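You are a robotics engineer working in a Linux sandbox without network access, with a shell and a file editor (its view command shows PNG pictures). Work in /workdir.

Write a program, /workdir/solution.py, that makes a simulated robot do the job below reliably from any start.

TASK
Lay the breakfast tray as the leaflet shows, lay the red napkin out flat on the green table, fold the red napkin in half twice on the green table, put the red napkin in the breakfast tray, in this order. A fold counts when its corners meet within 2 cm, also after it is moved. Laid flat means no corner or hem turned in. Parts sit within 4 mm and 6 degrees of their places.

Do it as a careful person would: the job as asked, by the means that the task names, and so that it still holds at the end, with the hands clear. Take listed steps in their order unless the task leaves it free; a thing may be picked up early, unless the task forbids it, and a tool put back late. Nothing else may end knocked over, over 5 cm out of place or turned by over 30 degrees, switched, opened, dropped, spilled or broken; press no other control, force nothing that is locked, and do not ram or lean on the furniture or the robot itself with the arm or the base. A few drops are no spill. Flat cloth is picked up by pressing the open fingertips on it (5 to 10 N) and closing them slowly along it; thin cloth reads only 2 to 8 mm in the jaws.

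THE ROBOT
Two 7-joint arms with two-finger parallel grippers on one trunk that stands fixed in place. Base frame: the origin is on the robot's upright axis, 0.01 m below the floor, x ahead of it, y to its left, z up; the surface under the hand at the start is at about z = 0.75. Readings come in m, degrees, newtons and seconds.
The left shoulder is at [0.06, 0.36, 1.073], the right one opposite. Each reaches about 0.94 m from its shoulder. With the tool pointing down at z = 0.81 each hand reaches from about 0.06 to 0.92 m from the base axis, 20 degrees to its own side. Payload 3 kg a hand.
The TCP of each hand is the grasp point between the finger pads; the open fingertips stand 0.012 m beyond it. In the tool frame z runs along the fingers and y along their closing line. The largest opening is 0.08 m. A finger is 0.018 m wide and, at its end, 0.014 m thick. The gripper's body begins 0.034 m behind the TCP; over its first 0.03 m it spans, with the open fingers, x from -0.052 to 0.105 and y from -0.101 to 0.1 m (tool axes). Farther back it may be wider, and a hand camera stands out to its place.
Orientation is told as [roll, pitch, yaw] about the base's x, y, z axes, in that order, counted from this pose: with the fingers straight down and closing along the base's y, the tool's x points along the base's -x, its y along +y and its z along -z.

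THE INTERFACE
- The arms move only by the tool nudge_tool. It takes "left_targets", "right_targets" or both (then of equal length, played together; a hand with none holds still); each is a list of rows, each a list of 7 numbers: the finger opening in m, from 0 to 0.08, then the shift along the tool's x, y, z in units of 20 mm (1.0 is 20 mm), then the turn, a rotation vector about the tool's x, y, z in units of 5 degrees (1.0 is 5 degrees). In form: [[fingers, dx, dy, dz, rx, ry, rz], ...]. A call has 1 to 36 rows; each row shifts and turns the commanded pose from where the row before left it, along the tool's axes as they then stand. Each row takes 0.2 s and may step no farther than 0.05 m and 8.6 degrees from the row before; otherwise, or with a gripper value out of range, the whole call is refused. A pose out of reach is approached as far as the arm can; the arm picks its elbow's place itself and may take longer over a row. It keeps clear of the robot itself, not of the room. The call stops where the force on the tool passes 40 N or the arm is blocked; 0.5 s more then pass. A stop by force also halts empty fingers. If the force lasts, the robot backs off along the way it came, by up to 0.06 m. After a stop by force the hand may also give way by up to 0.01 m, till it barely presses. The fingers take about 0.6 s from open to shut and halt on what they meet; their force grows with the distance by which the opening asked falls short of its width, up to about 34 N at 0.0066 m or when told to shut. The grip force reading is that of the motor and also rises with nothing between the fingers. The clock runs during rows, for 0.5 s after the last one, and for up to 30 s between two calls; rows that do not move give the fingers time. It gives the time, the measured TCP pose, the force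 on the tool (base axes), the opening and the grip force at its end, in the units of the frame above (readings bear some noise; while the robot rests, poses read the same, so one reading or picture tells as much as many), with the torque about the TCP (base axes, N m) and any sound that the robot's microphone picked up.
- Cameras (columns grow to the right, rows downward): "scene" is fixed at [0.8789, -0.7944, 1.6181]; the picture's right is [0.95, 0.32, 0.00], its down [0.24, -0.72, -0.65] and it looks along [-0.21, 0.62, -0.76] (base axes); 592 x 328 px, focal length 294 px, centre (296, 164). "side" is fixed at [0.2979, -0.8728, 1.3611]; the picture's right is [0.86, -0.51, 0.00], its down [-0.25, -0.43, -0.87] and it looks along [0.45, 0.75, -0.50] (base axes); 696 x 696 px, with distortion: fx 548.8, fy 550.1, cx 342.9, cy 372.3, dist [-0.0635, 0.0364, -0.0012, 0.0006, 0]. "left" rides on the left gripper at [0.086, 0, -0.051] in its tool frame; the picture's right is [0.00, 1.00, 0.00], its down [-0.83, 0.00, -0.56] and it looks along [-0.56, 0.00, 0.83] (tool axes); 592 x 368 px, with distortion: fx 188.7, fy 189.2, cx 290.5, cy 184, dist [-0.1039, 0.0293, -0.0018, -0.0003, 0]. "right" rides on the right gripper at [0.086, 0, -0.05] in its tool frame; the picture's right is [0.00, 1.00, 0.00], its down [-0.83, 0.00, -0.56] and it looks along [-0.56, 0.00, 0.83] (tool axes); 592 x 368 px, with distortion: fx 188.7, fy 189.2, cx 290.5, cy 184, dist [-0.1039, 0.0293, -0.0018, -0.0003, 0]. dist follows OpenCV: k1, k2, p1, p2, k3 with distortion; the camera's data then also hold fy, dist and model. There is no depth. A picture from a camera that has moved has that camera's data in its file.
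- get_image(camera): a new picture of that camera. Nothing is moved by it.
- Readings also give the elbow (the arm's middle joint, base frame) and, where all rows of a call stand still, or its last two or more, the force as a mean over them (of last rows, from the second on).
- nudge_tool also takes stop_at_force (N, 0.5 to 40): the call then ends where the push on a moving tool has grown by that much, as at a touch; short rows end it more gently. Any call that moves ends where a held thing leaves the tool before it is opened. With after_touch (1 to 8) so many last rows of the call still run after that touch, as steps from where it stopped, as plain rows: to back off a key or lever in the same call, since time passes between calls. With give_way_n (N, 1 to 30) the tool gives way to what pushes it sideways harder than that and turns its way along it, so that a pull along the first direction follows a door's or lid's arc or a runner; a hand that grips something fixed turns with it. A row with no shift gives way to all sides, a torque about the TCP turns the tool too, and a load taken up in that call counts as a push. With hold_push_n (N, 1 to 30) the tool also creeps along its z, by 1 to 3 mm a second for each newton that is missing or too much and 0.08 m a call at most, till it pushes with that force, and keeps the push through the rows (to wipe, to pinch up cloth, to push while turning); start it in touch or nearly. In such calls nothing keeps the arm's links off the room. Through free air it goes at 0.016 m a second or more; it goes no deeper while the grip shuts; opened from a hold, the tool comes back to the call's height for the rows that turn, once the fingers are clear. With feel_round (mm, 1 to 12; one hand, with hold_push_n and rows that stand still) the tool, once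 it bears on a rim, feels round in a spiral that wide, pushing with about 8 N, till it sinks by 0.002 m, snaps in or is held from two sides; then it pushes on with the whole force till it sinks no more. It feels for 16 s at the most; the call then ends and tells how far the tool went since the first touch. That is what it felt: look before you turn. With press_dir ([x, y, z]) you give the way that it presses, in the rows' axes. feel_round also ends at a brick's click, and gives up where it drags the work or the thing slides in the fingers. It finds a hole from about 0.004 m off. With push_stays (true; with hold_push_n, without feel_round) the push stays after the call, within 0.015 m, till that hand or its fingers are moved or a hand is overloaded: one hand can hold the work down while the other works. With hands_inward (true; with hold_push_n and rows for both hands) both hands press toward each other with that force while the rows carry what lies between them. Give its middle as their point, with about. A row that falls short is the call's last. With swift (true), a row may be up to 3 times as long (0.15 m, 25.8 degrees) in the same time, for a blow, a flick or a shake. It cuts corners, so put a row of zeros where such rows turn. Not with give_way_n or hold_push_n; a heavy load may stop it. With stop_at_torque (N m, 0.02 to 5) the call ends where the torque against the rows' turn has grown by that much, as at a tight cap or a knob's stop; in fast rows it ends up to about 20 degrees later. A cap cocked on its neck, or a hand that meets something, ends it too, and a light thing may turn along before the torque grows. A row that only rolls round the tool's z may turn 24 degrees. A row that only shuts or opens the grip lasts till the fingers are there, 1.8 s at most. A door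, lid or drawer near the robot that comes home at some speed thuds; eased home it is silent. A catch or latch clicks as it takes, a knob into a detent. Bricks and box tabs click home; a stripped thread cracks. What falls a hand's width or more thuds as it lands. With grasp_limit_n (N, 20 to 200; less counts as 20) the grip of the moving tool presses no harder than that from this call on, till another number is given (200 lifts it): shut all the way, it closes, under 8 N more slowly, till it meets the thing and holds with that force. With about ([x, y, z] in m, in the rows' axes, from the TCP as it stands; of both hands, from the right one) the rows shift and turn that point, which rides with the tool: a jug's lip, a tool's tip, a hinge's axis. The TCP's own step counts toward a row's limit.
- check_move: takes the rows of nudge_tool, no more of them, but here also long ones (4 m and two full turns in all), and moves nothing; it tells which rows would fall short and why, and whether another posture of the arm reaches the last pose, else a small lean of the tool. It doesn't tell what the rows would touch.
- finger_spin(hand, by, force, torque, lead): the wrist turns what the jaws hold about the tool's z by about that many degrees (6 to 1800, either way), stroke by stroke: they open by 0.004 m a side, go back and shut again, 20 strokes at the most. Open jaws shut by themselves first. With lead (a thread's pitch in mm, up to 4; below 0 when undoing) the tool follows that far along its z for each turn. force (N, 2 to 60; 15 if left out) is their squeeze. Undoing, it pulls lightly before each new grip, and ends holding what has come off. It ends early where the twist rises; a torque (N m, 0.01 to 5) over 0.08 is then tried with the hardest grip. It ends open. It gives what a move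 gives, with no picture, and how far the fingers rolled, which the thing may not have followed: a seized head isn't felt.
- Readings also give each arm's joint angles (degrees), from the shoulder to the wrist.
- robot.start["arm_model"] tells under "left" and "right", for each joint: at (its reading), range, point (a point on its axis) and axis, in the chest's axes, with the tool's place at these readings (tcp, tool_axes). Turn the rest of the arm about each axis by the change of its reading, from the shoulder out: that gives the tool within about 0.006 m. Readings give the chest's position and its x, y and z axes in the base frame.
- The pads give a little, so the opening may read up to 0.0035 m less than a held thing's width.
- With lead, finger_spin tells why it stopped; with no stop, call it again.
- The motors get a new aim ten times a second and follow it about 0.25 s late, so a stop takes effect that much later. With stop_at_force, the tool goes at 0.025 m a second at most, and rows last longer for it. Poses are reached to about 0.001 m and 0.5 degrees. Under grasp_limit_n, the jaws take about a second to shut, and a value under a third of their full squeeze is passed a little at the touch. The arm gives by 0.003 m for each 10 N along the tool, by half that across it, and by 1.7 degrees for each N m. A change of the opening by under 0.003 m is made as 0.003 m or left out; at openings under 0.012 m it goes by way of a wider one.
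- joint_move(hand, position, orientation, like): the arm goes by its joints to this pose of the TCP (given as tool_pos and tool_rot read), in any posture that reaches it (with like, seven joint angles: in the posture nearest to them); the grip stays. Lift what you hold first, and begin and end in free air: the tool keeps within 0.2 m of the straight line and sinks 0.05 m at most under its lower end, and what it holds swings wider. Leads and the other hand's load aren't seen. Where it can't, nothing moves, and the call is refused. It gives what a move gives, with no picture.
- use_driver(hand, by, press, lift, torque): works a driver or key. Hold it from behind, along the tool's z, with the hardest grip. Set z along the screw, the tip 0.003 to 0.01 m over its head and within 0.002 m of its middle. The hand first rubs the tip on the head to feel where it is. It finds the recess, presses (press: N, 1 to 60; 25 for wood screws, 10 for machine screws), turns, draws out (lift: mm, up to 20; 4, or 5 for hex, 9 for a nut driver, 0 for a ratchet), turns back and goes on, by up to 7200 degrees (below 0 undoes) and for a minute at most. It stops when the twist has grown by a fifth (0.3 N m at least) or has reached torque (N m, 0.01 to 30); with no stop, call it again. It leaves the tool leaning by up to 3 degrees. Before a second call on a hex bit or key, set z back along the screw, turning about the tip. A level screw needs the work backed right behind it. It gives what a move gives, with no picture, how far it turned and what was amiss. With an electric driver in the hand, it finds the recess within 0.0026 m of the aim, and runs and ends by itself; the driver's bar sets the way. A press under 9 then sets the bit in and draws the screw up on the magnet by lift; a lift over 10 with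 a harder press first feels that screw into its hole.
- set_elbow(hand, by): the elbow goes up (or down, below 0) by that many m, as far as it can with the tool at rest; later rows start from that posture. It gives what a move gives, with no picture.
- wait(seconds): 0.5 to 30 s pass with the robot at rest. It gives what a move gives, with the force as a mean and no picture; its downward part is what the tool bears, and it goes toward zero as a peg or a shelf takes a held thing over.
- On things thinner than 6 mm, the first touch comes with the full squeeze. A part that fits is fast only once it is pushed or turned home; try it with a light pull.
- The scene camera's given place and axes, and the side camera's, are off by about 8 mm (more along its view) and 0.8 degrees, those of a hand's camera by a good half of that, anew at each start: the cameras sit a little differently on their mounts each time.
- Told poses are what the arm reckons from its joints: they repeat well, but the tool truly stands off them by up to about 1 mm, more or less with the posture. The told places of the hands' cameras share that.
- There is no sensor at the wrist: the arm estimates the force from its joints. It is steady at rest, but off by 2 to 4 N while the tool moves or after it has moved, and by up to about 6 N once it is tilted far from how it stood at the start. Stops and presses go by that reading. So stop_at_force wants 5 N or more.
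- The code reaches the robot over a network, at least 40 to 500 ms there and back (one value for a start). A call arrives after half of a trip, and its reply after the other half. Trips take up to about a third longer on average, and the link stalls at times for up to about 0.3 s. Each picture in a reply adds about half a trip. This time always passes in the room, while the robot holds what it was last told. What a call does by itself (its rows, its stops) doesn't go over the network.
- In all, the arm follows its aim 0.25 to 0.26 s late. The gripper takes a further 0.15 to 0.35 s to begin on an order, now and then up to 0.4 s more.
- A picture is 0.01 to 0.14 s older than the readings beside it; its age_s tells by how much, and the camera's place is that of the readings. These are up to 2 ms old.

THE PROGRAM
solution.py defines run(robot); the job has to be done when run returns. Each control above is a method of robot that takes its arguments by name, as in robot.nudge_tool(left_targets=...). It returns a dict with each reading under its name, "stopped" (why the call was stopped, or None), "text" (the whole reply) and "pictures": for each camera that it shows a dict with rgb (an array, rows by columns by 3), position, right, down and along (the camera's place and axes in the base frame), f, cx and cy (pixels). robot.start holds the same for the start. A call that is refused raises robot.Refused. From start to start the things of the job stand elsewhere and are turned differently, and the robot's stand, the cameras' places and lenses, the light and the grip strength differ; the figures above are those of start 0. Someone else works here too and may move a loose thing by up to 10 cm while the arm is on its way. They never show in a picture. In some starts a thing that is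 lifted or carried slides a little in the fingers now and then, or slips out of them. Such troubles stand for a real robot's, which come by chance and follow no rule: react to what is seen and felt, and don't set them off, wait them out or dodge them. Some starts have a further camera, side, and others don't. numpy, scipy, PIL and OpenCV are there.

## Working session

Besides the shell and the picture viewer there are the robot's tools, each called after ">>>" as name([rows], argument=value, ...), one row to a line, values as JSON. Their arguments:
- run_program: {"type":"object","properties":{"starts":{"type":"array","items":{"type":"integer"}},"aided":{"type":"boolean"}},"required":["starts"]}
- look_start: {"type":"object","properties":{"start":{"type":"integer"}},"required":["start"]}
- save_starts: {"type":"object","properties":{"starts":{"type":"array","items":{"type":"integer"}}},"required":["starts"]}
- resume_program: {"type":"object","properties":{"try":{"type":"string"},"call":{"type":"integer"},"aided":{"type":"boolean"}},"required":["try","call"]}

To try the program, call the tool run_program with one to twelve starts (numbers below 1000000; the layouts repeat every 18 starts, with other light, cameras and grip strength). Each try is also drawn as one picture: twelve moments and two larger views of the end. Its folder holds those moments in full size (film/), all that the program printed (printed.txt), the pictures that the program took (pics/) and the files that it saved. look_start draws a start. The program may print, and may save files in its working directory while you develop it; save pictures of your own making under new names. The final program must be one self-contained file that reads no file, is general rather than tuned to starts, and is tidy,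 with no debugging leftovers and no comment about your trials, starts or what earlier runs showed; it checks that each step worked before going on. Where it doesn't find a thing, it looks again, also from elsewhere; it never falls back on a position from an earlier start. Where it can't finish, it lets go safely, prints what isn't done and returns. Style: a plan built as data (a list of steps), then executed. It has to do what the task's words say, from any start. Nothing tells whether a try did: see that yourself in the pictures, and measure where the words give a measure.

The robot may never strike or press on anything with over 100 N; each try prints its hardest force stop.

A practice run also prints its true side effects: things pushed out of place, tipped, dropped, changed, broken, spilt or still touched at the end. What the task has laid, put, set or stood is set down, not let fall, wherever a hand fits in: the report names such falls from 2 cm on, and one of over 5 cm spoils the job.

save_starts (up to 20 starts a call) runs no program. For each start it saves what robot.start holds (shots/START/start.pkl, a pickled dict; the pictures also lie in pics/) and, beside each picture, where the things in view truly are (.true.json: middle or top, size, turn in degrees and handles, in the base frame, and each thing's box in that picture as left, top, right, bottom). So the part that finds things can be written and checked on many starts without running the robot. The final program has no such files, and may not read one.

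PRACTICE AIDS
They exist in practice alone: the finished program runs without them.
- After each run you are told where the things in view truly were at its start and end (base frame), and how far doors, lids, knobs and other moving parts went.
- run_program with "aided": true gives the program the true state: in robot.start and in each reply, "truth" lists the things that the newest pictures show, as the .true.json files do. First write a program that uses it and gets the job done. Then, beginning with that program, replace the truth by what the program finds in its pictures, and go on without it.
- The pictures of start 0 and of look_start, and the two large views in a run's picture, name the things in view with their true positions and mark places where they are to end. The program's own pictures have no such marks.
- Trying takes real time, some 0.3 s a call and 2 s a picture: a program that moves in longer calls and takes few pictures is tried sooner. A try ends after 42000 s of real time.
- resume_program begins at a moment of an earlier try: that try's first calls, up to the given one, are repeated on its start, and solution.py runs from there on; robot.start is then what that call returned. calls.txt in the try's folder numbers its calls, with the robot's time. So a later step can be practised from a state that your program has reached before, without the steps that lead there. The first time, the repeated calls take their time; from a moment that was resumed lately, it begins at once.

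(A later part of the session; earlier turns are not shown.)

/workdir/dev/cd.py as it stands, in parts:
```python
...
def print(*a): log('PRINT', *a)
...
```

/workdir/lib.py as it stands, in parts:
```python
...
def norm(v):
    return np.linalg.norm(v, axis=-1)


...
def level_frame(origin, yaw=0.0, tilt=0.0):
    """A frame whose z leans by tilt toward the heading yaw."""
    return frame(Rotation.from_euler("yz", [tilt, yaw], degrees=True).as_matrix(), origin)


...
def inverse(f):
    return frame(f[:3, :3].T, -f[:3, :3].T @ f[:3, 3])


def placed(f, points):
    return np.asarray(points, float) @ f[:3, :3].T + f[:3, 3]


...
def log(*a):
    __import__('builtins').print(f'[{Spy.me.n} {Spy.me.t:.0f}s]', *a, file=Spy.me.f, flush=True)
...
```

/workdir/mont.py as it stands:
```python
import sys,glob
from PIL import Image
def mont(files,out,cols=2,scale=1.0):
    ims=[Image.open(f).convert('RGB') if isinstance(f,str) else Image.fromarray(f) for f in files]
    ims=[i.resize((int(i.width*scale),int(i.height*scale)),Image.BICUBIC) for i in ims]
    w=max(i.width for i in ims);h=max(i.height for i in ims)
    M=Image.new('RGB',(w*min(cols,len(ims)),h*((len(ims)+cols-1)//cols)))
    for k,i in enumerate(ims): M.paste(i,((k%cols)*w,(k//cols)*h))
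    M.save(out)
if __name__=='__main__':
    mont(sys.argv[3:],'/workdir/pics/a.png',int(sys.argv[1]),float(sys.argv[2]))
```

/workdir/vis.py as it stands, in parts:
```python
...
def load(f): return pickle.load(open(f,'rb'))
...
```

```bash
cd /workdir; cat t7.py; python3 t7.py 051 | cut -c1-220 | head -70; cat ed.py; cat rv.py | head -50
```

```text
"""fold errors by stage: corner differences (front minus back) in the lift frame"""
import sys,glob,re,ast,numpy as np
for d in sorted(glob.glob(f'runs/{sys.argv[1]}_*'),key=lambda x:int(x.split('start')[1])):
    cur=None
    for l in open(d+'/log.txt'):
        m=re.search(r'\[\[.*?\]\]',l)
        if '] FOLD ' in l: cur=l.strip(); P=None; rows=[]
        elif cur and 'FOLDED' in l:
            if rows: print(d.split('_')[1],cur,l.split('FOLDED')[1].strip()); print('\n'.join(rows))
            cur=None
        elif cur and 'PINCH' in l: cur+=' '+l.split()[3]+l.split()[6]
        elif cur and m and 'sheet' not in l:
            c=np.array(ast.literal_eval(m.group(0))); k=l.split()[2][:5]
            if P is None:
                f=np.argsort(-c[:,0]); P=[sorted(f[:2],key=lambda i:-c[i,1]),sorted(f[2:],key=lambda i:-c[i,1])] if 'FOLD 1' in cur else [sorted(f[:2],key=lambda i:c[i,2]),sorted(f[2:],key=lambda i:c[i,2])]
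            a,b=c[P[0]],c[P[1]]
            if 'FOLD 1' in cur:
                v=(a*[1,1,1]-b*[-1,1,1]) if k in('look_','F1','HALF') else a-b
                rows.append(f'   {k:5} '+' '.join(str(x.tolist()) for x in v).replace(',',''))
            else: rows.append(f'   {k:5} '+' '.join(str(x.tolist()) for x in [*a,*b]).replace(',',''))
start0 [361 828s] FOLD 1 0.055 9 l2.3 r2.3 [375, 377, 10, 16, 368, 369]
   look_ [15 -14 0] [4 -5 -5]
   F1    [12 -11 0] [4 -5 -6]
   HALF  [3 -10 0] [-3 0 -6]
   HANG  [-1 -8 -1] [8 -3 3]
   lay   [8 -8 -1] [16 -1 1]
   push_ [7 -8 -1] [16 -2 0]
start0 [389 883s] FOLD 2 0.08 5 l15.0 r2.9 [18, 160, 118, 148, 109, 48]
   look_ [190 86 1] [197 93 2] [-178 90 5] [-179 75 5]
   F1    [167 83 1] [169 90 2] [-156 78 3] [-163 66 3]
   HALF  [155 80 1] [158 85 2] [-142 77 3] [-152 64 3]
   HANG  [41 22 1] [7 87 26] [-1 73 43] [-28 -7 1]
   lay   [-221 -15 1] [-161 87 2] [-158 74 8] [-215 -63 1]
   push_ [-261 -15 1] [-201 87 2] [-195 71 8] [-256 -63 1]
start0 [722 1714s] FOLD 1 0.055 9 l2.3 r2.3 [368, 379, 11, 16, 362, 373]
   look_ [11 -4 4] [8 -8 -3]
   F1    [8 -7 4] [7 -12 -5]
   HALF  [-1 -6 4] [1 -8 -4]
   HANG  [5 -6 2] [0 -8 1]
   lay   [10 -6 0] [10 -10 -5]
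   push_ [10 -6 0] [10 -10 -5]
start0 [750 1780s] FOLD 2 0.08 5 l15.0 r14.4 [10, 182, 200, 189, 207, 34]
   look_ [195 92 1] [190 82 1] [-183 84 1] [-172 95 6]
   F1    [168 95 1] [165 85 1] [-165 75 1] [-151 83 6]
   HALF  [157 89 1] [154 79 1] [-155 71 1] [-139 81 6]
   HANG  [18 82 25] [56 -69 1] [-60 -27 1] [-17 85 47]
   lay   [-161 71 1] [-216 -121 4] [-228 -96 23] [-154 76 6]
   push_ [-201 71 1] [-256 -121 4] [-269 -96 23] [-194 76 6]
start3 [497 1113s] FOLD 1 0.055 9 l2.1 r2.1 [12, 370, 373, 360, 363, 13]
   look_ [7 4 -7] [13 -3 -9]
   F1    [3 5 -7] [4 2 -8]
   HALF  [0 9 -7] [5 0 -8]
   HANG  [3 7 -3] [28 0 -11]
   lay   [5 9 -5] [-1 -3 -13]
   push_ [4 10 -5] [-1 -3 -13]
start3 [525 1168s] FOLD 2 0.08 9 l2.4 r2.5 [157, 151, 48, 20, 110, 103]
   look_ [191 -90 1] [188 -90 14] [-182 -94 4] [-171 -98 9]
   F1    [187 -73 1] [141 -106 12] [-165 -73 6] [-147 -83 11]
   HALF  [172 -75 1] [124 -109 12] [-150 -73 6] [-128 -85 9]
   HANG  [49 -32 1] [14 -104 47] [-49 1 1] [-13 -87 51]
   lay   [-193 -12 4] [-134 -96 1] [-216 31 4] [-146 -72 12]
   push_ [-234 -13 4] [-174 -97 1] [-256 30 4] [-159 -93 13]
start6 [514 1143s] FOLD 1 0.055 9 l2.2 r2.2 [16, 378, 369, 369, 360, 15]
   look_ [4 -15 -13] [-4 -11 0]
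   F1    [-4 -13 -9] [-2 -11 0]
   HALF  [-7 -13 -8] [-4 -10 0]
   HANG  [14 -15 3] [5 -9 4]
   lay   [10 -8 -8] [13 -9 4]
start6 [539 1197s] FOLD 1 0.055 9 l2.2 r2.6 [10, 370, 253, 370, 249, 181]
   lay   [13 2 1] [116 -90 20]
   let_g [14 -5 -1] [103 -154 -5]
start6 [696 1557s] FOLD 1 0.055 9 l2.2 r2.2 [10, 369, 369, 373, 373, 13]
   look_ [7 -1 -7] [2 8 0]
   F1    [2 -1 -7] [6 3 0]
   HALF  [0 6 -6] [24 17 0]
   HANG  [15 4 3] [1 0 -9]
   lay   [12 2 -7] [9 4 1]
   push_ [11 1 -6] [9 5 1]
start6 [724 1609s] FOLD 2 0.08 5 l3.3 r2.9 [23, 45, 53, 32, 76, 86]
   look_ [190 84 2] [189 96 8] [-184 87 0] [-179 78 1]
   F1    [170 63 2] [164 77 7] [-147 89 0] [-147 81 1]
   HALF  [151 63 2] [140 79 10] [-126 88 0] [-126 80 1]
   HANG  [5 36 7] [22 80 41] [-1 88 46] [-7 79 41]
   lay   [-179 44 0] [-102 81 1] [-145 93 0] [-146 86 2]
   push_ [-218 46 0] [-140 84 0] [-166 101 0] [-184 87 4]
start20 [368 779s] FOLD 1 0.055 9 l2.2 r2.2 [6, 372, 369, 370, 367, 17]
   look_ [23 -1 0] [6 3 9]
   F1    [14 4 0] [0 6 9]
   HALF  [6 1 1] [-1 9 9]
   HANG  [6 5 -6] [12 7 5]
def sub(f,a,b):
    s=open(f).read(); assert s.count(a)==1,(f,a,s.count(a)); open(f,'w').write(s.replace(a,b))
def fn(f,name,new):
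    """replace the def/class `name` (top-level, or method if name starts with '.') with new text"""
    import ast
    s=open(f).read(); L=s.split('\n'); t=ast.parse(s)
    nodes=[n for n in (ast.walk(t) if name[0]=='.' else t.body) if getattr(n,'name',None)==name.lstrip('.') and isinstance(n,(ast.FunctionDef,ast.ClassDef)) and (n.col_offset>0)==(name[0]=='.')]
    assert len(nodes)==1,(name,len(nodes)); n=nodes[0]
    if new.strip(): L[n.lineno-1:n.end_lineno]=new.strip('\n').split('\n')
    else:
        e=n.end_lineno
        while e<len(L) and not L[e].strip(): e+=1
        L[n.lineno-1:e]=[]
    open(f,'w').write('\n'.join(L))
"""load a run's pictures as Views: R=Run(folder); R.view(n) with n the spy's call number"""
import pickle,glob,os,numpy as np,cv2
from PIL import Image
import lib
from lib import *
from mont import mont
lib.log=lambda *a:None
class Run:
    def __init__(s,d):
        s.d=d; s.D=D=pickle.load(open(d+'/data.pkl','rb'))
        files=sorted([f for f in glob.glob(d+'/pics/*.png') if not os.path.basename(f).startswith('000_')],key=lambda f:int(os.path.basename(f).split('_')[0]))
        ks=sorted(D['pics']); files=files[-len(ks):]
        s.file=dict(zip(ks,files)); s.pics=D['pics']
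        s.mount={}
        for h,(t,e) in D['mount'].items(): s.mount[h]=Mount(t); s.mount[h].error=e
        s.table,s.half,s.tray=D['table'],D['half'],D['tray']
    def view(s,n):
        p=dict(s.pics[n]); c=p['cam']; assert c in s.file[n],(c,s.file[n])
        p['rgb']=np.array(Image.open(s.file[n]).convert('RGB'))
        return View(p,s.mount.get(c),float(np.clip(p['read'].get(c+'_finger_gap',.08),0,.08)))
    def truth(s,n): return s.pics[n]['truth']
    def true(s,n,part):
        t=s.truth(n).get(TRUE[part]); return None if t is None else level_frame(t['centre'],t['yaw']-90,t['tilt'])
def draw(v,items,centre=None,half=60,S=5):
    im=v.rgb.astype(np.uint8)
    if centre is None: x0=y0=0; 
    else:
        c=v.project(np.array(centre)); x0=int(np.clip(c[0]-half,0,im.shape[1]-2*half)); y0=int(np.clip(c[1]-half,0,im.shape[0]-2*half)); im=im[y0:y0+2*half,x0:x0+2*half]
    im=cv2.resize(im,None,fx=S,fy=S,interpolation=cv2.INTER_CUBIC)
    for it in items:
        if len(it)==3: shape,where,col=it; P=placed(where,shape(placed(inverse(where),v.eye)).points)
        else: P,col=it
        for p in v.project(np.array(P,float)): cv2.circle(im,(int((p[0]-x0+.5)*S),int((p[1]-y0+.5)*S)),2,col,-1)
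    return im
class FakeArms(Arms):
    def __init__(s):
        s.shoulder={'left':np.array([.06,.36,1.073]),'right':np.array([.06,-.36,1.073])}
def bench_of(R,views):
    b=Bench.__new__(Bench); b.arms=FakeArms(); b.table,b.table_half,b.tray=R.table,R.half,R.tray; b.parts={}; b.tried=[]; b.laid=set(); b.creases=np.zeros(2); b.map_table(views); return b
def chart_pic(b):
    c=b.chart; im=np.zeros(c.bare.shape+(3,),np.uint8); im[c.bare]=(60,140,60); im[c.closest["foreign"]]+=np.uint8(70); im[c.cloth]=(200,40,40); im[b.on_tray]=(150,100,50); im[b.tall]=(60,60,255)
    return im[::-1,::-1].copy()
```

```bash
cd /workdir && cat src/30_view.py src/40_world.py | head -290; python3 - <<'E'
import pickle
D=pickle.load(open('/workdir/runs/051_start0/data.pkl','rb'))
k=max(D['pics']); print(D['pics'][k]['truth']['red napkin'])
E
```

```text
# ---------------------------------------------------------------- pictures

class Mount:
    """Where a hand's camera is said to sit in the tool's frame, and how far off that it is."""

    def __init__(self, told):
        self.told, self.error = told, np.zeros(6)


def camera_frame(picture):
    axes = np.array([picture["right"], picture["down"], picture["along"]], float).T
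    return frame(Rotation.from_matrix(axes).as_matrix(), picture["position"])


def sample(image, pixels):
    """The image's values at these (column, row) places, interpolated."""
    flat = np.clip(pixels, -9, 9999).astype(np.float32).reshape(-1, 2)
    grid = np.resize(flat, (len(flat) // 512 + 1, 512, 2))
    values = cv2.remap(image, grid, None, cv2.INTER_LINEAR, borderMode=cv2.BORDER_REPLICATE)
    return values.reshape(-1, *image.shape[2:])[:len(flat)].reshape(pixels.shape[:-1] + image.shape[2:])


class View:
    """One picture with its camera, its edges and its colours."""

    def __init__(self, picture, mount=None, gap=OPEN):
        self.rgb = np.asarray(picture["rgb"], np.float32)
        self.told, self.mount, self.gap = camera_frame(picture), mount, gap
        self.focal = np.array([picture["f"], picture.get("fy", picture["f"])], float)
        self.centre = np.array([picture["cx"], picture["cy"]], float) - 0.5
        self.dist = np.array(picture.get("dist", np.zeros(5)), float)
        self.find_edges()
        self.find_colours()
        self.settle()

    def find_edges(self):
        r, g, b = cv2.split(np.log(cv2.GaussianBlur(self.rgb, (0, 0), 0.8) + 15))
        tones = cv2.merge([(r + g + b) / 3, 2 * (r - g), 2 * (b - g)])
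        self.slopes = [cv2.Sobel(tones, cv2.CV_32F, dx, 1 - dx, scale=0.125) for dx in (1, 0)]

    def find_colours(self):
        """A mask for each colour. Tints are counted from the table's green, which takes out the cast."""
        r, g, b = cv2.split(np.log(cv2.GaussianBlur(self.rgb, (0, 0), 0.7) + 4))
        table = (g - r > 0.1) & (g - b > 0.15)
        usual = [np.median(c[table]) for c in (r - g, b - g)] if table.sum() > 500 else [-0.24, -0.3]
        red, blue = r - g - np.float32(usual[0]), b - g - np.float32(usual[1])
        green = (red < 0.2) & (abs(blue) < 0.19) & (red + blue < 0.28)
        levels = np.clip(100 + 500 * red * green, 0, 255).astype(np.uint8)
        redder = red - (cv2.medianBlur(levels, 61) - 100.0) / 500 > 0.09
        cloth = (red > 0.5) & (blue > 0.14 - 0.6 * np.maximum(red - 0.8, 0))
        masks = {"green": green, "red": cloth,
                 "foreign": (redder | ~green) & ~cloth,
                 "blue": (blue > 0.15) & (red < blue - 0.05),
                 "gold": (red > 0.2) & (blue < -0.4),
                 "wood": (red > 0.45) & (blue < 0.14) & ~cloth,
                 "white": redder & (red < 0.6) & (blue > -0.15) & (blue < red + 0.05) | (g > np.log(250))}
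        self.masks = {name: mask.astype(np.float32) for name, mask in masks.items()}

    def settle(self):
        """Take up the mount's present error: place the camera and mask the hand in its picture."""
        self.frame = self.told
        self.clear = np.zeros(self.rgb.shape[:2], np.float32)
        self.clear[3:-3, 3:-3] = 1
        if self.mount:
            self.frame = self.told @ shifted(np.eye(4), self.mount.error)
            self.tool = self.told @ inverse(self.mount.told)
            half = self.gap / 2
            pad = box((-0.0095, 0.0095), (half, half + 0.014), (-0.007, FINGERTIP))
            shank = np.vstack([box((-0.01, 0.01), (half + 0.008, half + 0.016), (-0.007, -0.005)),
                               box((-0.011, 0.011), (half + 0.004, half + 0.028), (-0.04, -0.028))])
            shapes = [points * [1, side, 1] for points in (pad, shank) for side in (1, -1)]
            shapes += [box((-0.014, 0.014), (y, y + 0.02), (-0.06, -0.034)) for y in np.arange(-0.11, 0.1, 0.02)]
            for points in shapes:
                self.ignore(placed(self.tool, points))
        self.eye = self.frame[:3, 3]

    def ignore(self, points):
        """Mask what lies behind the convex thing that these points span."""
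        hull = cv2.convexHull(np.round(self.project(points)).astype(np.int32))
        cv2.fillConvexPoly(self.clear, hull, 0)
        cv2.polylines(self.clear, [hull], True, 0, 4)

    def pixels(self, points):
        """Where points given in the camera's own frame show."""
        depth = np.maximum(points[..., 2], 1e-3)
        x, y = points[..., 0] / depth, points[..., 1] / depth
        k1, k2, p1, p2, k3 = self.dist
        r = np.minimum(x * x + y * y, 9.0)
        scale = 1 + r * (k1 + r * (k2 + r * k3))
        return np.stack([x * scale + 2 * p1 * x * y + p2 * (r + 2 * x * x),
                         y * scale + 2 * p2 * x * y + p1 * (r + 2 * y * y)], -1) * self.focal + self.centre

    def project(self, points):
        return self.pixels(placed(inverse(self.frame), points))

    def shows(self, pixels):
        return sample(self.clear, pixels) > 0.99

    def colours(self, points):
        """For each colour, which of the points show in it; under "seen", which show at all."""
        pixels = self.project(points)
        seen = self.shows(pixels)
        return {"seen": seen, **{name: seen & (sample(mask, pixels) > 0.5) for name, mask in self.masks.items()}}

    def trace(self, points, tangents):
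        """Pixels and outward normals of an outline given in the camera's frame."""
        pixels = self.pixels(points)
        along = unit(self.pixels(points + 0.0005 * tangents) - pixels)
        return pixels, np.stack([-along[..., 1], along[..., 0]], -1)

    def support(self, shape, where, shifts=np.zeros((1, 3))):
        """How much of the shape's outline lies on edges, and how much of it shows, for each shift."""
        outline = shape(placed(inverse(where), self.eye))
        to_camera = inverse(self.frame)
        points = placed(to_camera, placed(where, outline.points) + shifts[:, None])
        pixels, out = self.trace(points, outline.tangents @ (to_camera @ where)[:3, :3].T)
        gx, gy = (sample(slope, pixels) for slope in self.slopes)
        across = norm(gx * out[..., :1] + gy * out[..., 1:])
        along = norm(gx * out[..., 1:] - gy * out[..., :1])
        shown = self.shows(pixels) & (sample(self.masks["red"], pixels - 2.5 * out) < 0.5)
        strength = np.maximum(across - 2 * along, 0) / (across + 0.04)
        return (strength * shown).mean(axis=1), shown.mean(axis=1)

    def match(self, outline, to_camera, reach):
        """The strongest edge within reach pixels of each outline point: place, normal and weight."""
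        pixels, out = self.trace(placed(to_camera, outline.points), outline.tangents @ to_camera[:3, :3].T)
        steps = np.arange(-reach - 3, reach + 3.01, 0.5)
        line = pixels[:, None] + out[:, None] * steps[:, None]
        sideways = out[:, None, ::-1] * [1, -1]
        profile = np.mean([sample(self.rgb, line + k * sideways) for k in (-1.5, -0.5, 0.5, 1.5)], axis=0)
        slope, relative = (2 * ndimage.gaussian_filter1d(p, 1.5, axis=1, order=1)[:, 5:-5]
                           for p in (profile, 80 * np.log(profile + 25)))
        strength = np.where(outline.cues.any(axis=1)[:, None], np.sum(slope * outline.cues[:, None], -1),
                            norm(relative))
        rows, k = np.arange(len(pixels)), strength[:, 1:-1].argmax(axis=1) + 1
        before, peak, after = (strength[rows, k + i] for i in (-1, 0, 1))
        found = (peak > np.maximum(before, after)) & (peak > 1.5)
        offset = steps[5:-5][k] + found * 0.25 * (before - after) / np.minimum(before - 2 * peak + after, -1e-6)
        return pixels + out * offset[:, None], out, found * np.minimum(peak / 6, 1)


def support(views, shape, where, shifts=np.zeros((1, 3))):
    """The share of the shape's outline that lies on edges in these views, for each shift."""
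    on_edges, shown = np.sum([view.support(shape, where, shifts) for view in views], axis=0)
    return on_edges / np.maximum(shown, 0.6)


def fit(terms, spread, reaches):
    """The numbers, each about its spread from zero, that bring outlines onto the pictures' edges.

    A term is (view, shape, to_camera), where to_camera(numbers) is the shape's frame in the camera's.
    """
    spread = np.asarray(spread, float)
    numbers = np.zeros(len(spread))
    for reach in reaches:
        matches = []
        for view, shape, to_camera in terms:
            where = to_camera(numbers * spread)
            outline = shape(inverse(where)[:3, 3])
            edges, out, weight = view.match(outline, where, reach)
            use = (weight > 0) & (view.shows(edges) | (shape is pad_outline))
            matches.append((view, to_camera, outline.points[use], edges[use], out[use] * weight[use, None]))
        soft = max(reach / 6, 0.5)

        def misses(x):
            miss = np.concatenate([np.sum((view.pixels(placed(to_camera(x * spread), points)) - edges) * out, 1)
                                   for view, to_camera, points, edges, out in matches])
            return np.r_[np.sign(miss) * soft * np.sqrt(np.log1p((miss / soft) ** 2)), x]

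        numbers = least_squares(misses, numbers, ftol=1e-4, xtol=1e-4, max_nfev=15).x
    return numbers * spread


def refined(views, shape, where, spread, reaches=(3, 2)):
    """The frame near where in which the shape fits the views best."""
    terms = [(view, shape, lambda x, back=inverse(view.frame): back @ shifted(where, x)) for view in views]
    return shifted(where, fit(terms, spread, reaches))


# ---------------------------------------------------------------- finding things

class Chart:
    """A level grid of cells with, for each colour, the number of views that show it there."""

    def __init__(self, views, where, half, cell):
        self.frame, self.half, self.cell = where, np.asarray(half, float), cell
        cells = np.indices(np.round(2 * self.half / cell).astype(int) + 1)
        self.points = self.point(np.moveaxis(cells, 0, -1))
        colours = [view.colours(self.points) for view in views]
        self.count = {name: np.sum([c[name] for c in colours], axis=0) for name in colours[0]}
        self.bare = self.count["green"] > 0
        self.covered = ~self.bare & (self.count["seen"] > 0)
        nearest = np.argmin([np.where(c["seen"], norm(self.points - view.eye), np.inf)
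                             for c, view in zip(colours, views)], axis=0)
        self.closest = {name: np.choose(nearest, [c[name] for c in colours]) for name in colours[0]}
        self.rgb = np.choose(nearest[..., None], [sample(view.rgb, view.project(self.points)) for view in views])
        self.cloth = self.covered & (2 * self.count["red"] > self.count["seen"])

    def point(self, cells):
        flat = np.asarray(cells, float) * self.cell - self.half
        return placed(self.frame, np.concatenate([flat, np.zeros_like(flat[..., :1])], -1))

    def cells(self, points):
        return (placed(inverse(self.frame), points)[..., :2] + self.half) / self.cell

    def read(self, layer, points, outside=0):
        cells = np.round(self.cells(points)).astype(int)
        inside = np.clip(cells, 0, np.array(layer.shape) - 1)
        return np.where((inside == cells).all(-1), layer[inside[..., 0], inside[..., 1]], outside)

    def distance_to(self, mask):
        return ndimage.distance_transform_edt(~mask) * self.cell if mask.any() else np.ones(mask.shape)

    def depth_in(self, mask):
        """How far each cell lies inside the mask; below zero, outside."""
        return self.distance_to(~mask) - self.distance_to(mask)

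    def opened(self, mask, radius):
        """The mask without whatever is narrower than twice the radius."""
        return mask & (self.distance_to(self.distance_to(~mask) > radius) <= radius + self.cell)

    def rectangle(self, mask):
        """The smallest rectangle round the mask: its frame, x along the short side, and half sizes."""
        corners = self.point(cv2.boxPoints(cv2.minAreaRect(np.argwhere(mask).astype(np.float32))))
        short, long = sorted(np.diff(corners[:3], axis=0), key=norm)
        return level_frame(corners.mean(axis=0), wrapped(bearing(short), 0, 180)), norm([short, long]) / 2


def patches(mask):
    """The connected patches of a mask, the largest first."""
    labels, _ = ndimage.label(mask)
    sizes = np.bincount(labels.ravel())[1:]
    return [labels == k + 1 for k in np.argsort(-sizes)[:24]]


def square_of_shifts(reach, step):
    ticks = np.arange(-reach, reach + step / 2, step)
    return np.array(list(product(ticks, ticks, [0.0])))


def best_shift(views, shape, where, shifts):
    scores = support(views, shape, where, shifts)
    return scores.max(), shifted(where, np.r_[shifts[scores.argmax()], 0, 0, 0])


MOUNT_SPREAD = [0.006] * 3 + [0.5] * 3


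def pad_term(view, error):
    return view, pad_outline, lambda x: inverse(view.mount.told @ shifted(np.eye(4), error(x)))


def calibrate_on_pads(views):
    """Find how far a hand's camera sits off its told place from where it shows the open fingers."""
    mount, outline = views[0].mount, pad_outline(None)
    errors = box(*[(-0.016, 0.016)] * 3, 0.0013)
    back = inverse(mount.told)
    pixels, out = views[0].trace(placed(back, outline.points) - errors[:, None], outline.tangents @ back[:3, :3].T)
    light = np.log(np.max([view.rgb.mean(axis=2) for view in views], axis=0) + 10)
    contrast = np.minimum(sample(light, pixels + 2.5 * out) - sample(light, pixels - 2.5 * out), 0.5)
    rough = np.r_[errors[contrast.mean(axis=1).argmax()], 0, 0, 0]
    mount.error = rough + fit([pad_term(view, lambda x: rough + x) for view in views], MOUNT_SPREAD, (4, 2))
    for view in views:
        view.settle()


def calibrate_on_tray(views, tray):
    """Refine both cameras' mounts and the tray's frame together; gives the latter."""
    mounts = list({id(view.mount): view.mount for view in views}.values())
    terms = []
    for view in views:
        def error(x, mount=view.mount):
            return mount.error + x[6:].reshape(-1, 6)[mounts.index(mount)]

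        def to_camera(x, view=view, error=error):
            return inverse(view.told @ shifted(np.eye(4), error(x))) @ shifted(tray, x)

        terms += [pad_term(view, error), (view, tray_outline, to_camera)]
    found = fit(terms, [0.01, 0.01, 0.01, 0, 0, 2] + MOUNT_SPREAD * len(mounts), (5, 2.5))
    for mount, change in zip(mounts, found[6:].reshape(-1, 6)):
        mount.error = mount.error + change
    for view in views:
        view.settle()
    return shifted(tray, found)


def find_table(views, height):
    """The green table's frame and half sizes."""
    chart = Chart(views, level_frame([0.7, 0, height]), (0.7, 1.0), 0.005)
    green = patches(chart.opened(2 * chart.count["green"] > chart.count["seen"], 0.012))
{'name': 'red napkin', 'centre': [0.546, 0.161, 0.754], 'corners': [[0.465, 0.333, 0.75], [0.458, -0.056, 0.75], [0.761, 0.061, 0.757], [0.611, 0.402, 0.75]], 'top_z': 0.776, 'own_corners': [[0.611, 0.402, 0.75], [0.496, 0.231, 0.75], [0.458, -0.056, 0.75], [0.761, 0.061, 0.757]], 'lies_open': 0.7}
```

```bash
cd /workdir && cat > t12.py <<'E'
"""measured TCP through a fold's pinch, in the lift frame"""
import sys,glob,re,ast,pickle,numpy as np
from lib import level_frame,inverse,placed
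for d in sorted(glob.glob(f'runs/{sys.argv[1]}_*'),key=lambda x:int(x.split('start')[1])):
    try: J=dict(pickle.load(open(d+'/data.pkl','rb'))['joints'])
    except Exception: continue
    f=None
    for l in open(d+'/log.txt'):
        if '] FOLD ' in l: f=l.split()[3]
        if 'HALF' in l and f==sys.argv[2]:
            n=int(l[1:].split()[0]); pl=ast.literal_eval(re.findall(r'\[[^\[\]]*\]',l)[-1]); F=inverse(level_frame([pl[0],pl[1],0],pl[3]))
            ks=[k for k in sorted(J) if k<=n][-6:]
            print(d.split('_')[1],n,round(pl[3]))
            for h in ('left','right'):
                print('   ',h[0],' '.join(f"{placed(F,J[k][h+'_tool_pos'])[0]*1e3:.1f}/{J[k][h+'_tool_pos'][2]*1e3:.0f}/r{J[k][h+'_tool_rot'][0]:.1f}" for k in ks))
E
python3 t12.py 051 1 | head -40; python3 t7.py 051 | cut -c1-220 | grep -A6 'FOLD 1' | tail -n +44 | grep -v -e '^--' -e HANG -e push_ | head -40
```

```text
start0 378 1
    l -0.1/910/r0.0 0.5/801/r0.1 0.2/765/r0.1 2.0/763/r0.2 0.5/766/r0.0 0.1/819/r0.0
    r -0.2/910/r0.0 -0.3/802/r-0.1 -0.0/766/r0.0 0.6/763/r-0.4 0.1/766/r-0.3 0.0/819/r0.3
start0 739 3
    l 2.2/911/r0.2 0.9/800/r0.2 1.0/765/r0.2 1.4/763/r0.2 0.7/766/r0.1 -0.2/819/r0.1
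    r -0.7/910/r-0.1 0.7/800/r-0.1 1.1/766/r-0.1 1.8/763/r-0.1 0.5/767/r0.0 0.3/819/r0.0
start3 514 180
    l 0.8/906/r0.0 1.0/796/r-0.1 0.3/760/r-0.1 0.1/759/r0.2 0.9/764/r0.1 -0.0/812/r-0.5
    r 1.2/906/r0.2 2.0/795/r0.1 1.6/760/r0.1 1.3/758/r0.0 1.3/764/r0.1 0.0/812/r0.1
start6 530 -9
    l -1.3/898/r0.0 0.7/789/r0.0 0.4/753/r0.1 1.3/750/r0.4 0.4/754/r0.3 0.1/807/r-0.3
    r -0.4/899/r-0.2 0.9/789/r-0.2 1.1/754/r-0.2 1.4/750/r-0.2 0.7/755/r-0.1 0.0/808/r-0.1
start6 713 2
    l -0.5/899/r0.0 -0.5/788/r-0.1 -0.7/754/r0.0 0.7/750/r0.1 -0.2/754/r0.0 0.0/807/r0.0
    r 0.1/899/r0.0 0.4/789/r-0.1 0.0/754/r-0.1 -0.2/750/r-0.4 -0.6/755/r-0.3 1.2/808/r0.3
start20 385 188
    l 0.4/911/r0.1 -0.8/801/r0.1 -0.6/766/r0.1 -0.5/763/r0.3 -0.2/767/r0.3 -0.1/818/r-0.2
    r -1.1/910/r0.1 -0.6/800/r0.1 -0.7/765/r0.1 -1.0/762/r-0.4 -0.2/766/r-0.3 -0.4/819/r0.2
start20 525 191
    l -0.1/912/r-0.2 -0.3/800/r-0.1 -0.4/766/r-0.1 -0.7/762/r0.2 -0.4/767/r0.2 -0.6/819/r-0.1
    r 0.7/910/r0.1 -0.4/801/r0.0 -0.2/765/r0.1 -0.7/762/r-0.3 -0.0/766/r-0.2 0.4/819/r0.1
start27 448 2
    l 0.5/909/r0.0 -0.3/799/r0.0 0.0/764/r0.0 0.7/761/r0.1 -0.1/765/r0.0 0.4/818/r-0.1
    r -1.5/910/r-0.1 0.3/801/r-0.1 0.3/766/r-0.1 1.6/762/r-0.4 0.4/766/r-0.3 -0.0/817/r0.1
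start28 564 -2
    l -1.1/893/r-0.1 0.0/783/r-0.1 0.1/749/r-0.1 0.6/746/r0.1 -0.3/749/r-0.1 0.7/802/r-0.1
    r -1.0/894/r-0.2 -0.7/783/r0.1 -0.4/749/r0.1 -0.4/746/r0.0 -0.5/750/r0.2 -0.3/802/r0.2
start31 413 4
    l 1.2/911/r0.2 0.2/801/r0.2 0.8/765/r0.2 1.5/763/r0.3 0.6/768/r0.3 0.1/818/r-0.1
    r 0.1/911/r-0.2 0.0/801/r0.1 -0.9/765/r0.2 0.2/763/r-0.1 -0.2/767/r0.1 -0.0/819/r0.1
start31 808 4
    l 1.5/911/r0.2 1.6/801/r0.3 1.3/766/r0.4 1.9/764/r0.2 2.0/771/r0.2 0.0/818/r0.2
    r -0.4/911/r-0.1 0.6/801/r-0.1 0.1/766/r-0.1 1.0/763/r-0.3 0.7/771/r-0.3 -0.2/818/r-0.1
start32 369 6
    l -0.2/906/r-0.2 -0.9/796/r-0.2 -1.3/762/r-0.2 0.0/758/r-0.1 -1.1/761/r-0.4 -0.5/815/r0.1
    r 0.8/907/r-0.3 0.2/796/r-0.2 0.6/762/r-0.3 1.2/759/r-0.2 0.2/763/r-0.1 0.2/815/r0.0
start32 421 2
    l -1.0/907/r-0.2 -0.4/798/r-0.2 -0.7/762/r-0.2 0.3/759/r0.0 -0.2/766/r0.0 -0.0/814/r0.0
    r 0.3/907/r0.0 0.2/797/r0.0 0.3/762/r0.0 1.5/759/r-0.3 1.2/766/r-0.2 -0.1/814/r0.2
start32 747 1
   F1    [14 4 0] [0 6 9]
   HALF  [6 1 1] [-1 9 9]
   lay   [5 2 1] [15 3 0]
start20 [508 1072s] FOLD 1 0.055 9 l2.2 r2.2 [11, 376, 356, 370, 351, 39]
   look_ [15 5 0] [0 13 12]
   F1    [12 8 0] [-6 15 12]
   HALF  [6 5 0] [-10 15 12]
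   lay   [9 6 2] [33 21 0]
start27 [431 1050s] FOLD 1 0.055 9 l2.2 r2.2 [31, 390, 374, 366, 351, 17]
   look_ [7 -16 0] [5 -19 0]
   F1    [4 -25 0] [-31 -32 0]
   HALF  [-1 -15 0] [-18 -25 0]
   lay   [8 -16 -2] [23 -24 0]
start28 [547 1362s] FOLD 1 0.055 9 l2.3 r2.1 [371, 376, 20, 13, 361, 364]
   look_ [5 -13 -2] [10 -8 -17]
   F1    [3 -8 -1] [7 -13 -17]
   HALF  [-1 -8 -2] [5 -10 -17]
   lay   [12 -4 -6] [3 -11 -16]
start28 [573 1424s] FOLD 1 0.055 9 l2.3 r2.8 [355, 370, 14, 18, 352, 368]
   lay   [16 -16 -8] [16 11 22]
   let_g [16 -5 0] [11 -16 1]
start31 [396 881s] FOLD 1 0.055 9 l2.2 r2.2 [369, 377, 9, 13, 363, 371]
   look_ [1 -14 0] [3 -4 0]
   F1    [3 -9 0] [1 -9 0]
   HALF  [0 -6 0] [1 -5 0]
   lay   [7 -6 -1] [11 -9 1]
start31 [791 1879s] FOLD 1 0.055 9 l2.2 r2.2 [370, 378, 31, 18, 348, 354]
   look_ [-3 6 -1] [8 16 4]
   F1    [0 8 -1] [10 9 3]
   HALF  [-2 5 -1] [5 5 3]
   lay   [15 9 -9] [22 23 0]
start32 [352 655s] FOLD 1 0.055 9 l2.2 r2.2 [376, 376, 11, 3, 368, 368]
   look_ [8 -2 -1] [4 -12 -6]
   F1    [7 2 -1] [5 -7 -6]
   HALF  [1 1 0] [-1 -6 -6]
   lay   [4 -1 0] [7 -7 -5]
start32 [378 707s] FOLD 1 0.055 9 l2.2 r2.2 [365, 515, 369, 358, 517, 367]
   lay   [358 -56 22] [353 49 20]
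   let_g [362 18 0] [353 2 0]
start32 [405 763s] FOLD 1 0.055 9 l2.2 r2.2 [371, 372, 8, 5, 369, 370]
```

```bash
cd /workdir && cat > t13.py <<'E'
"""fold 1 asymmetry by stage, per end"""
import sys,glob,re,ast,numpy as np
rows=[]
for run in sys.argv[1:]:
  for d in sorted(glob.glob(f'runs/{run}_*'),key=lambda x:int(x.split('start')[1])):
    cur=None
    for l in open(d+'/log.txt'):
        m=re.search(r'\[\[.*?\]\]',l)
        if '] FOLD 1' in l: cur={}; P=None
        elif cur is not None and 'FOLDED' in l:
            if 'F1' in cur and 'lay' in cur:
                for e in (0,1): print(d[5:].replace('start',''),e,[int(P[0][e])+1,int(P[1][e])+1],' '.join(f"{k}:{v[e][0]:4d}" for k,v in cur.items()),' lat',' '.join(f"{v[e][1]:4d}" for v in cur.values()),' z',list(cur.values())[0][e][2])
            cur=None
        elif cur is not None and m and 'sheet' not in l:
            c=np.array(ast.literal_eval(m.group(0))); k=l.split()[2][:5]
            if k in('HANG','let_g'): continue
            if P is None:
                f=np.argsort(-c[:,0]); P=[sorted(f[:2],key=lambda i:-c[i,1]),sorted(f[2:],key=lambda i:-c[i,1])]
            a,b=c[P[0]],c[P[1]]
            cur[k]=(a-b*[-1,1,1]) if k in('look_','F1','HALF') else a-b
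E
python3 t13.py 042 051 | cut -c1-150
```

```text
042_2 0 [4, 1] look_:  -4 F1:  -4 HALF:  -4 lay:   3 push_:   4  lat    5   -3    7    5    5  z 4
042_2 1 [3, 2] look_: -11 F1: -35 HALF: -10 lay:   7 push_:   8  lat   13    7   16    2    1  z -1
042_2 0 [4, 1] look_:  -5 F1:  -4 HALF:  -9 lay:  29 push_:  29  lat  -12   -7   -8  -25  -25  z 10
042_2 1 [3, 2] look_:   1 F1:   2 HALF:   0 lay:  12 push_:  12  lat    7   -2    4    1    0  z 0
042_4 0 [2, 3] look_:  -4 F1:   0 HALF:  -3 lay:  10 push_:  10  lat   -1   -3   -3   -1   -1  z 4
042_4 1 [1, 4] look_:  -1 F1:   2 HALF:   1 lay:  11 push_:  10  lat   -1   -6   -1   -9  -10  z -2
042_9 0 [4, 1] look_:   5 F1:   8 HALF:   1 lay:  -3 push_:  -3  lat  -11  -13   -7   -8   -8  z -2
042_9 1 [3, 2] look_:   3 F1:   5 HALF:   4 lay:   3 push_:   3  lat  -14  -24  -16  -19  -19  z -18
042_9 0 [4, 1] look_:  -1 F1:   0 HALF:  -4 lay:   6 push_:   6  lat    1    4    7    5    5  z -1
042_9 1 [3, 2] look_:   3 F1:  -1 HALF:  -2 lay:   5 push_:   5  lat   -7   -7   -6   -8   -8  z -10
042_10 0 [2, 1] look_:   5 F1:  -2 HALF:   4 lay:   7 push_:   6  lat   -5   -4   -3   -3   -4  z -12
042_10 1 [3, 4] look_:   2 F1:   2 HALF:   1 lay:   9 push_:   9  lat  -11   -6   -3   -3   -3  z 0
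042_13 0 [3, 4] look_:  11 F1:   6 HALF:  10 lay:  -2 push_:  -2  lat    4    7    4    3    3  z 0
042_13 1 [2, 1] look_:  -2 F1:  -4 HALF:  -2 lay:   9 push_:  10  lat    4   -2   -4   -6   -7  z 2
051_0 0 [4, 1] look_:  15 F1:  12 HALF:   3 lay:   8 push_:   7  lat  -14  -11  -10   -8   -8  z 0
051_0 1 [3, 2] look_:   4 F1:   4 HALF:  -3 lay:  16 push_:  16  lat   -5   -5    0   -1   -2  z -5
051_0 0 [4, 1] look_:  11 F1:   8 HALF:  -1 lay:  10 push_:  10  lat   -4   -7   -6   -6   -6  z 4
051_0 1 [3, 2] look_:   8 F1:   7 HALF:   1 lay:  10 push_:  10  lat   -8  -12   -8  -10  -10  z -3
051_3 0 [1, 2] look_:   7 F1:   3 HALF:   0 lay:   5 push_:   4  lat    4    5    9    9   10  z -7
051_3 1 [4, 3] look_:  13 F1:   4 HALF:   5 lay:  -1 push_:  -1  lat   -3    2    0   -3   -3  z -9
051_6 0 [4, 3] look_:   4 F1:  -4 HALF:  -7 lay:  10  lat  -15  -13  -13   -8  z -13
051_6 1 [1, 2] look_:  -4 F1:  -2 HALF:  -4 lay:  13  lat  -11  -11  -10   -9  z 0
051_6 0 [4, 3] look_:   7 F1:   2 HALF:   0 lay:  12 push_:  11  lat   -1   -1    6    2    1  z -7
051_6 1 [1, 2] look_:   2 F1:   6 HALF:  24 lay:   9 push_:   9  lat    8    3   17    4    5  z 0
051_20 0 [1, 2] look_:  23 F1:  14 HALF:   6 lay:   5 push_:   6  lat   -1    4    1    2    2  z 0
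051_20 1 [4, 3] look_:   6 F1:   0 HALF:  -1 lay:  15 push_:  16  lat    3    6    9    3    3  z 9
051_20 0 [1, 2] look_:  15 F1:  12 HALF:   6 lay:   9 push_:   9  lat    5    8    5    6    6  z 0
051_20 1 [4, 3] look_:   0 F1:  -6 HALF: -10 lay:  33 push_:  34  lat   13   15   15   21   20  z 12
051_27 0 [4, 3] look_:   7 F1:   4 HALF:  -1 lay:   8 push_:   8  lat  -16  -25  -15  -16  -16  z 0
051_27 1 [1, 2] look_:   5 F1: -31 HALF: -18 lay:  23 push_:  21  lat  -19  -32  -25  -24  -22  z 0
051_28 0 [2, 3] look_:   5 F1:   3 HALF:  -1 lay:  12  lat  -13   -8   -8   -4  z -2
051_28 1 [1, 4] look_:  10 F1:   7 HALF:   5 lay:   3  lat   -8  -13  -10  -11  z -17
051_31 0 [4, 1] look_:   1 F1:   3 HALF:   0 lay:   7 push_:   7  lat  -14   -9   -6   -6   -6  z 0
051_31 1 [3, 2] look_:   3 F1:   1 HALF:   1 lay:  11 push_:  11  lat   -4   -9   -5   -9   -8  z 0
051_31 0 [3, 2] look_:  -3 F1:   0 HALF:  -2 lay:  15 push_:  14  lat    6    8    5    9    8  z -1
051_31 1 [4, 1] look_:   8 F1:  10 HALF:   5 lay:  22 push_:  21  lat   16    9    5   23   24  z 4
051_32 0 [2, 3] look_:   8 F1:   7 HALF:   1 lay:   4  lat   -2    2    1   -1  z -1
051_32 1 [1, 4] look_:   4 F1:   5 HALF:  -1 lay:   7  lat  -12   -7   -6   -7  z -6
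051_32 0 [2, 3] look_:   3 F1:  -4 HALF:  -4 lay:   5  lat    2    1   -1   -1  z -8
051_32 1 [1, 4] look_:   6 F1:   5 HALF:  -2 lay:   6  lat    4    1    0   -1  z -5
051_32 0 [2, 3] look_:   1 F1:   0 HALF:  -2 lay:   7  lat   -7   -5   -2   -2  z -1
051_32 1 [1, 4] look_:   5 F1:  -2 HALF:  -2 lay:   8  lat   -8  -10   -9  -11  z -4
051_32 0 [2, 3] look_:  -5 F1:  -3 HALF:  -5 lay:   9  lat   -1    2    3   -1  z -6
051_32 1 [1, 4] look_:   2 F1:   2 HALF:  -1 lay:   5  lat   -4   -9   -8   -6  z -5
```

```bash
cd /workdir && cat > t14.py <<'E'
"""shape of the napkin whenever it lay open"""
import sys,glob,re,ast,numpy as np
for run in sys.argv[1:]:
  for d in sorted(glob.glob(f'runs/{run}_*'),key=lambda x:int(x.split('start')[1])):
    out=[];last=None
    for l in open(d+'/log.txt'):
        m=re.search(r'sheet \[(.*?)\] (\d+) \((\[\[.*?\]\]), ([\d.]+), (\d+)\)',l)
        if m and float(m.group(4))>=.99 and int(m.group(2))<13:
            c=np.array(ast.literal_eval(m.group(3)),float); s=np.linalg.norm(np.roll(c,-1,0)-c,axis=1)
            t=f"{s.round().astype(int).tolist()} {np.linalg.norm(c[0]-c[2]):.0f}/{np.linalg.norm(c[1]-c[3]):.0f} {'+' if np.cross(c[1]-c[0],c[2]-c[1])[2]>0 else '-'} z{c[:,2].astype(int).tolist()}".replace(',','')
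            if t!=last: out.append(t)
            last=t
    if len(out)>1: print(d[5:],' | '.join(out[:6]))
E
python3 t14.py 042 051 | cut -c1-330
```

```text
(no output)
```

```bash
cd /workdir && grep -h 'sheet' runs/051_start32/log.txt | sed -n '8,12p' | cut -c1-200; sed -i 's/>=.99 and/>=.9 and/' t14.py;  python3 t14.py 042 051 | cut -c1-330
```

```text
[352 655s] sheet [360 365 369 370] 9 ([[72, -91, 0], [40, 279, 0], [-318, 252, 1], [-295, -108, 6]], 0.96, 10)
[355 658s] sheet [360 365 369 370] 9 ([[72, -91, 0], [40, 279, 0], [-318, 252, 1], [-295, -108, 6]], 0.96, 10)
[361 667s] sheet [362 367 370 372] 10 ([[72, -91, 0], [40, 279, 0], [-318, 252, 1], [-295, -108, 6]], 0.96, 10)
[381 711s] sheet [181 376 177 376] 8 ([[-302, 48, 0], [-37, 314, 0], [-39, 316, 0], [-302, 58, 4]], 0.51, 19)
[384 713s] sheet [180 376 177 376] 8 ([[-302, 48, 0], [-37, 314, 0], [-39, 316, 0], [-302, 58, 4]], 0.51, 19)
042_start2 [373 339 365 366] 501/520 + z[7 1 0 11] | [370 357 363 349] 524/493 + z[0 0 0 9] | [365 360 364 352] 520/499 + z[0 0 11 10] | [372 360 358 354] 521/500 + z[0 0 0 10] | [376 372 358 366] 525/516 + z[2 0 0 12]
042_start4 [370 370 370 361] 522/519 + z[7 5 1 9] | [370 366 371 291] 524/461 + z[1 10 1 1] | [368 362 349 358] 530/485 + z[1 13 3 12]
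042_start9 [370 375 364 296] 524/466 + z[1 5 1 1] | [355 362 358 367] 517/502 + z[3 19 1 1] | [363 355 371 373] 521/513 + z[2 11 1 1]
042_start13 [366 357 371 373] 523/514 + z[1 1 1 7] | [369 368 354 367] 523/507 + z[1 3 2 2]
051_start0 [371 373 370 323] 508/507 + z[1 7 1 1] | [374 364 365 373] 525/519 + z[1 7 2 1] | [362 368 366 373] 522/517 + z[1 6 3 5]
051_start3 [366 360 332 367] 523/483 + z[1 6 6 7] | [370 362 356 369] 513/517 + z[1 8 15 6]
051_start6 [371 366 358 361] 522/508 - z[0 0 13 0] | [356 368 366 359] 508/517 - z[0 0 7 0] | [348 370 370 371] 526/506 + z[2 0 0 7]
051_start20 [367 363 371 359] 523/510 + z[1 1 1 10] | [363 367 364 358] 525/502 + z[1 1 1 13]
051_start27 [343 376 373 364] 512/518 - z[1 1 1 1] | [360 365 375 368] 530/507 - z[1 1 1 1] | [377 359 364 373] 530/511 - z[3 1 1 2]
051_start28 [363 372 364 337] 517/497 + z[1 5 7 19] | [358 370 364 358] 521/503 + z[1 5 7 18]
051_start31 [368 331 371 371] 510/509 + z[9 1 1 8] | [366 322 371 333] 520/465 + z[1 1 1 1] | [369 375 367 329] 525/492 + z[1 1 1 1] | [373 366 363 371] 528/514 + z[1 1 1 1] | [371 352 361 364] 516/508 - z[1 9 8 5]
051_start32 [357 337 367 368] 497/513 + z[4 0 0 6] | [371 359 361 367] 519/512 + z[0 0 1 6] | [364 358 367 368] 514/516 + z[0 0 8 5] | [371 373 369 358] 527/513 + z[0 0 1 4] | [367 369 363 365] 522/514 + z[0 0 6 5]
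```

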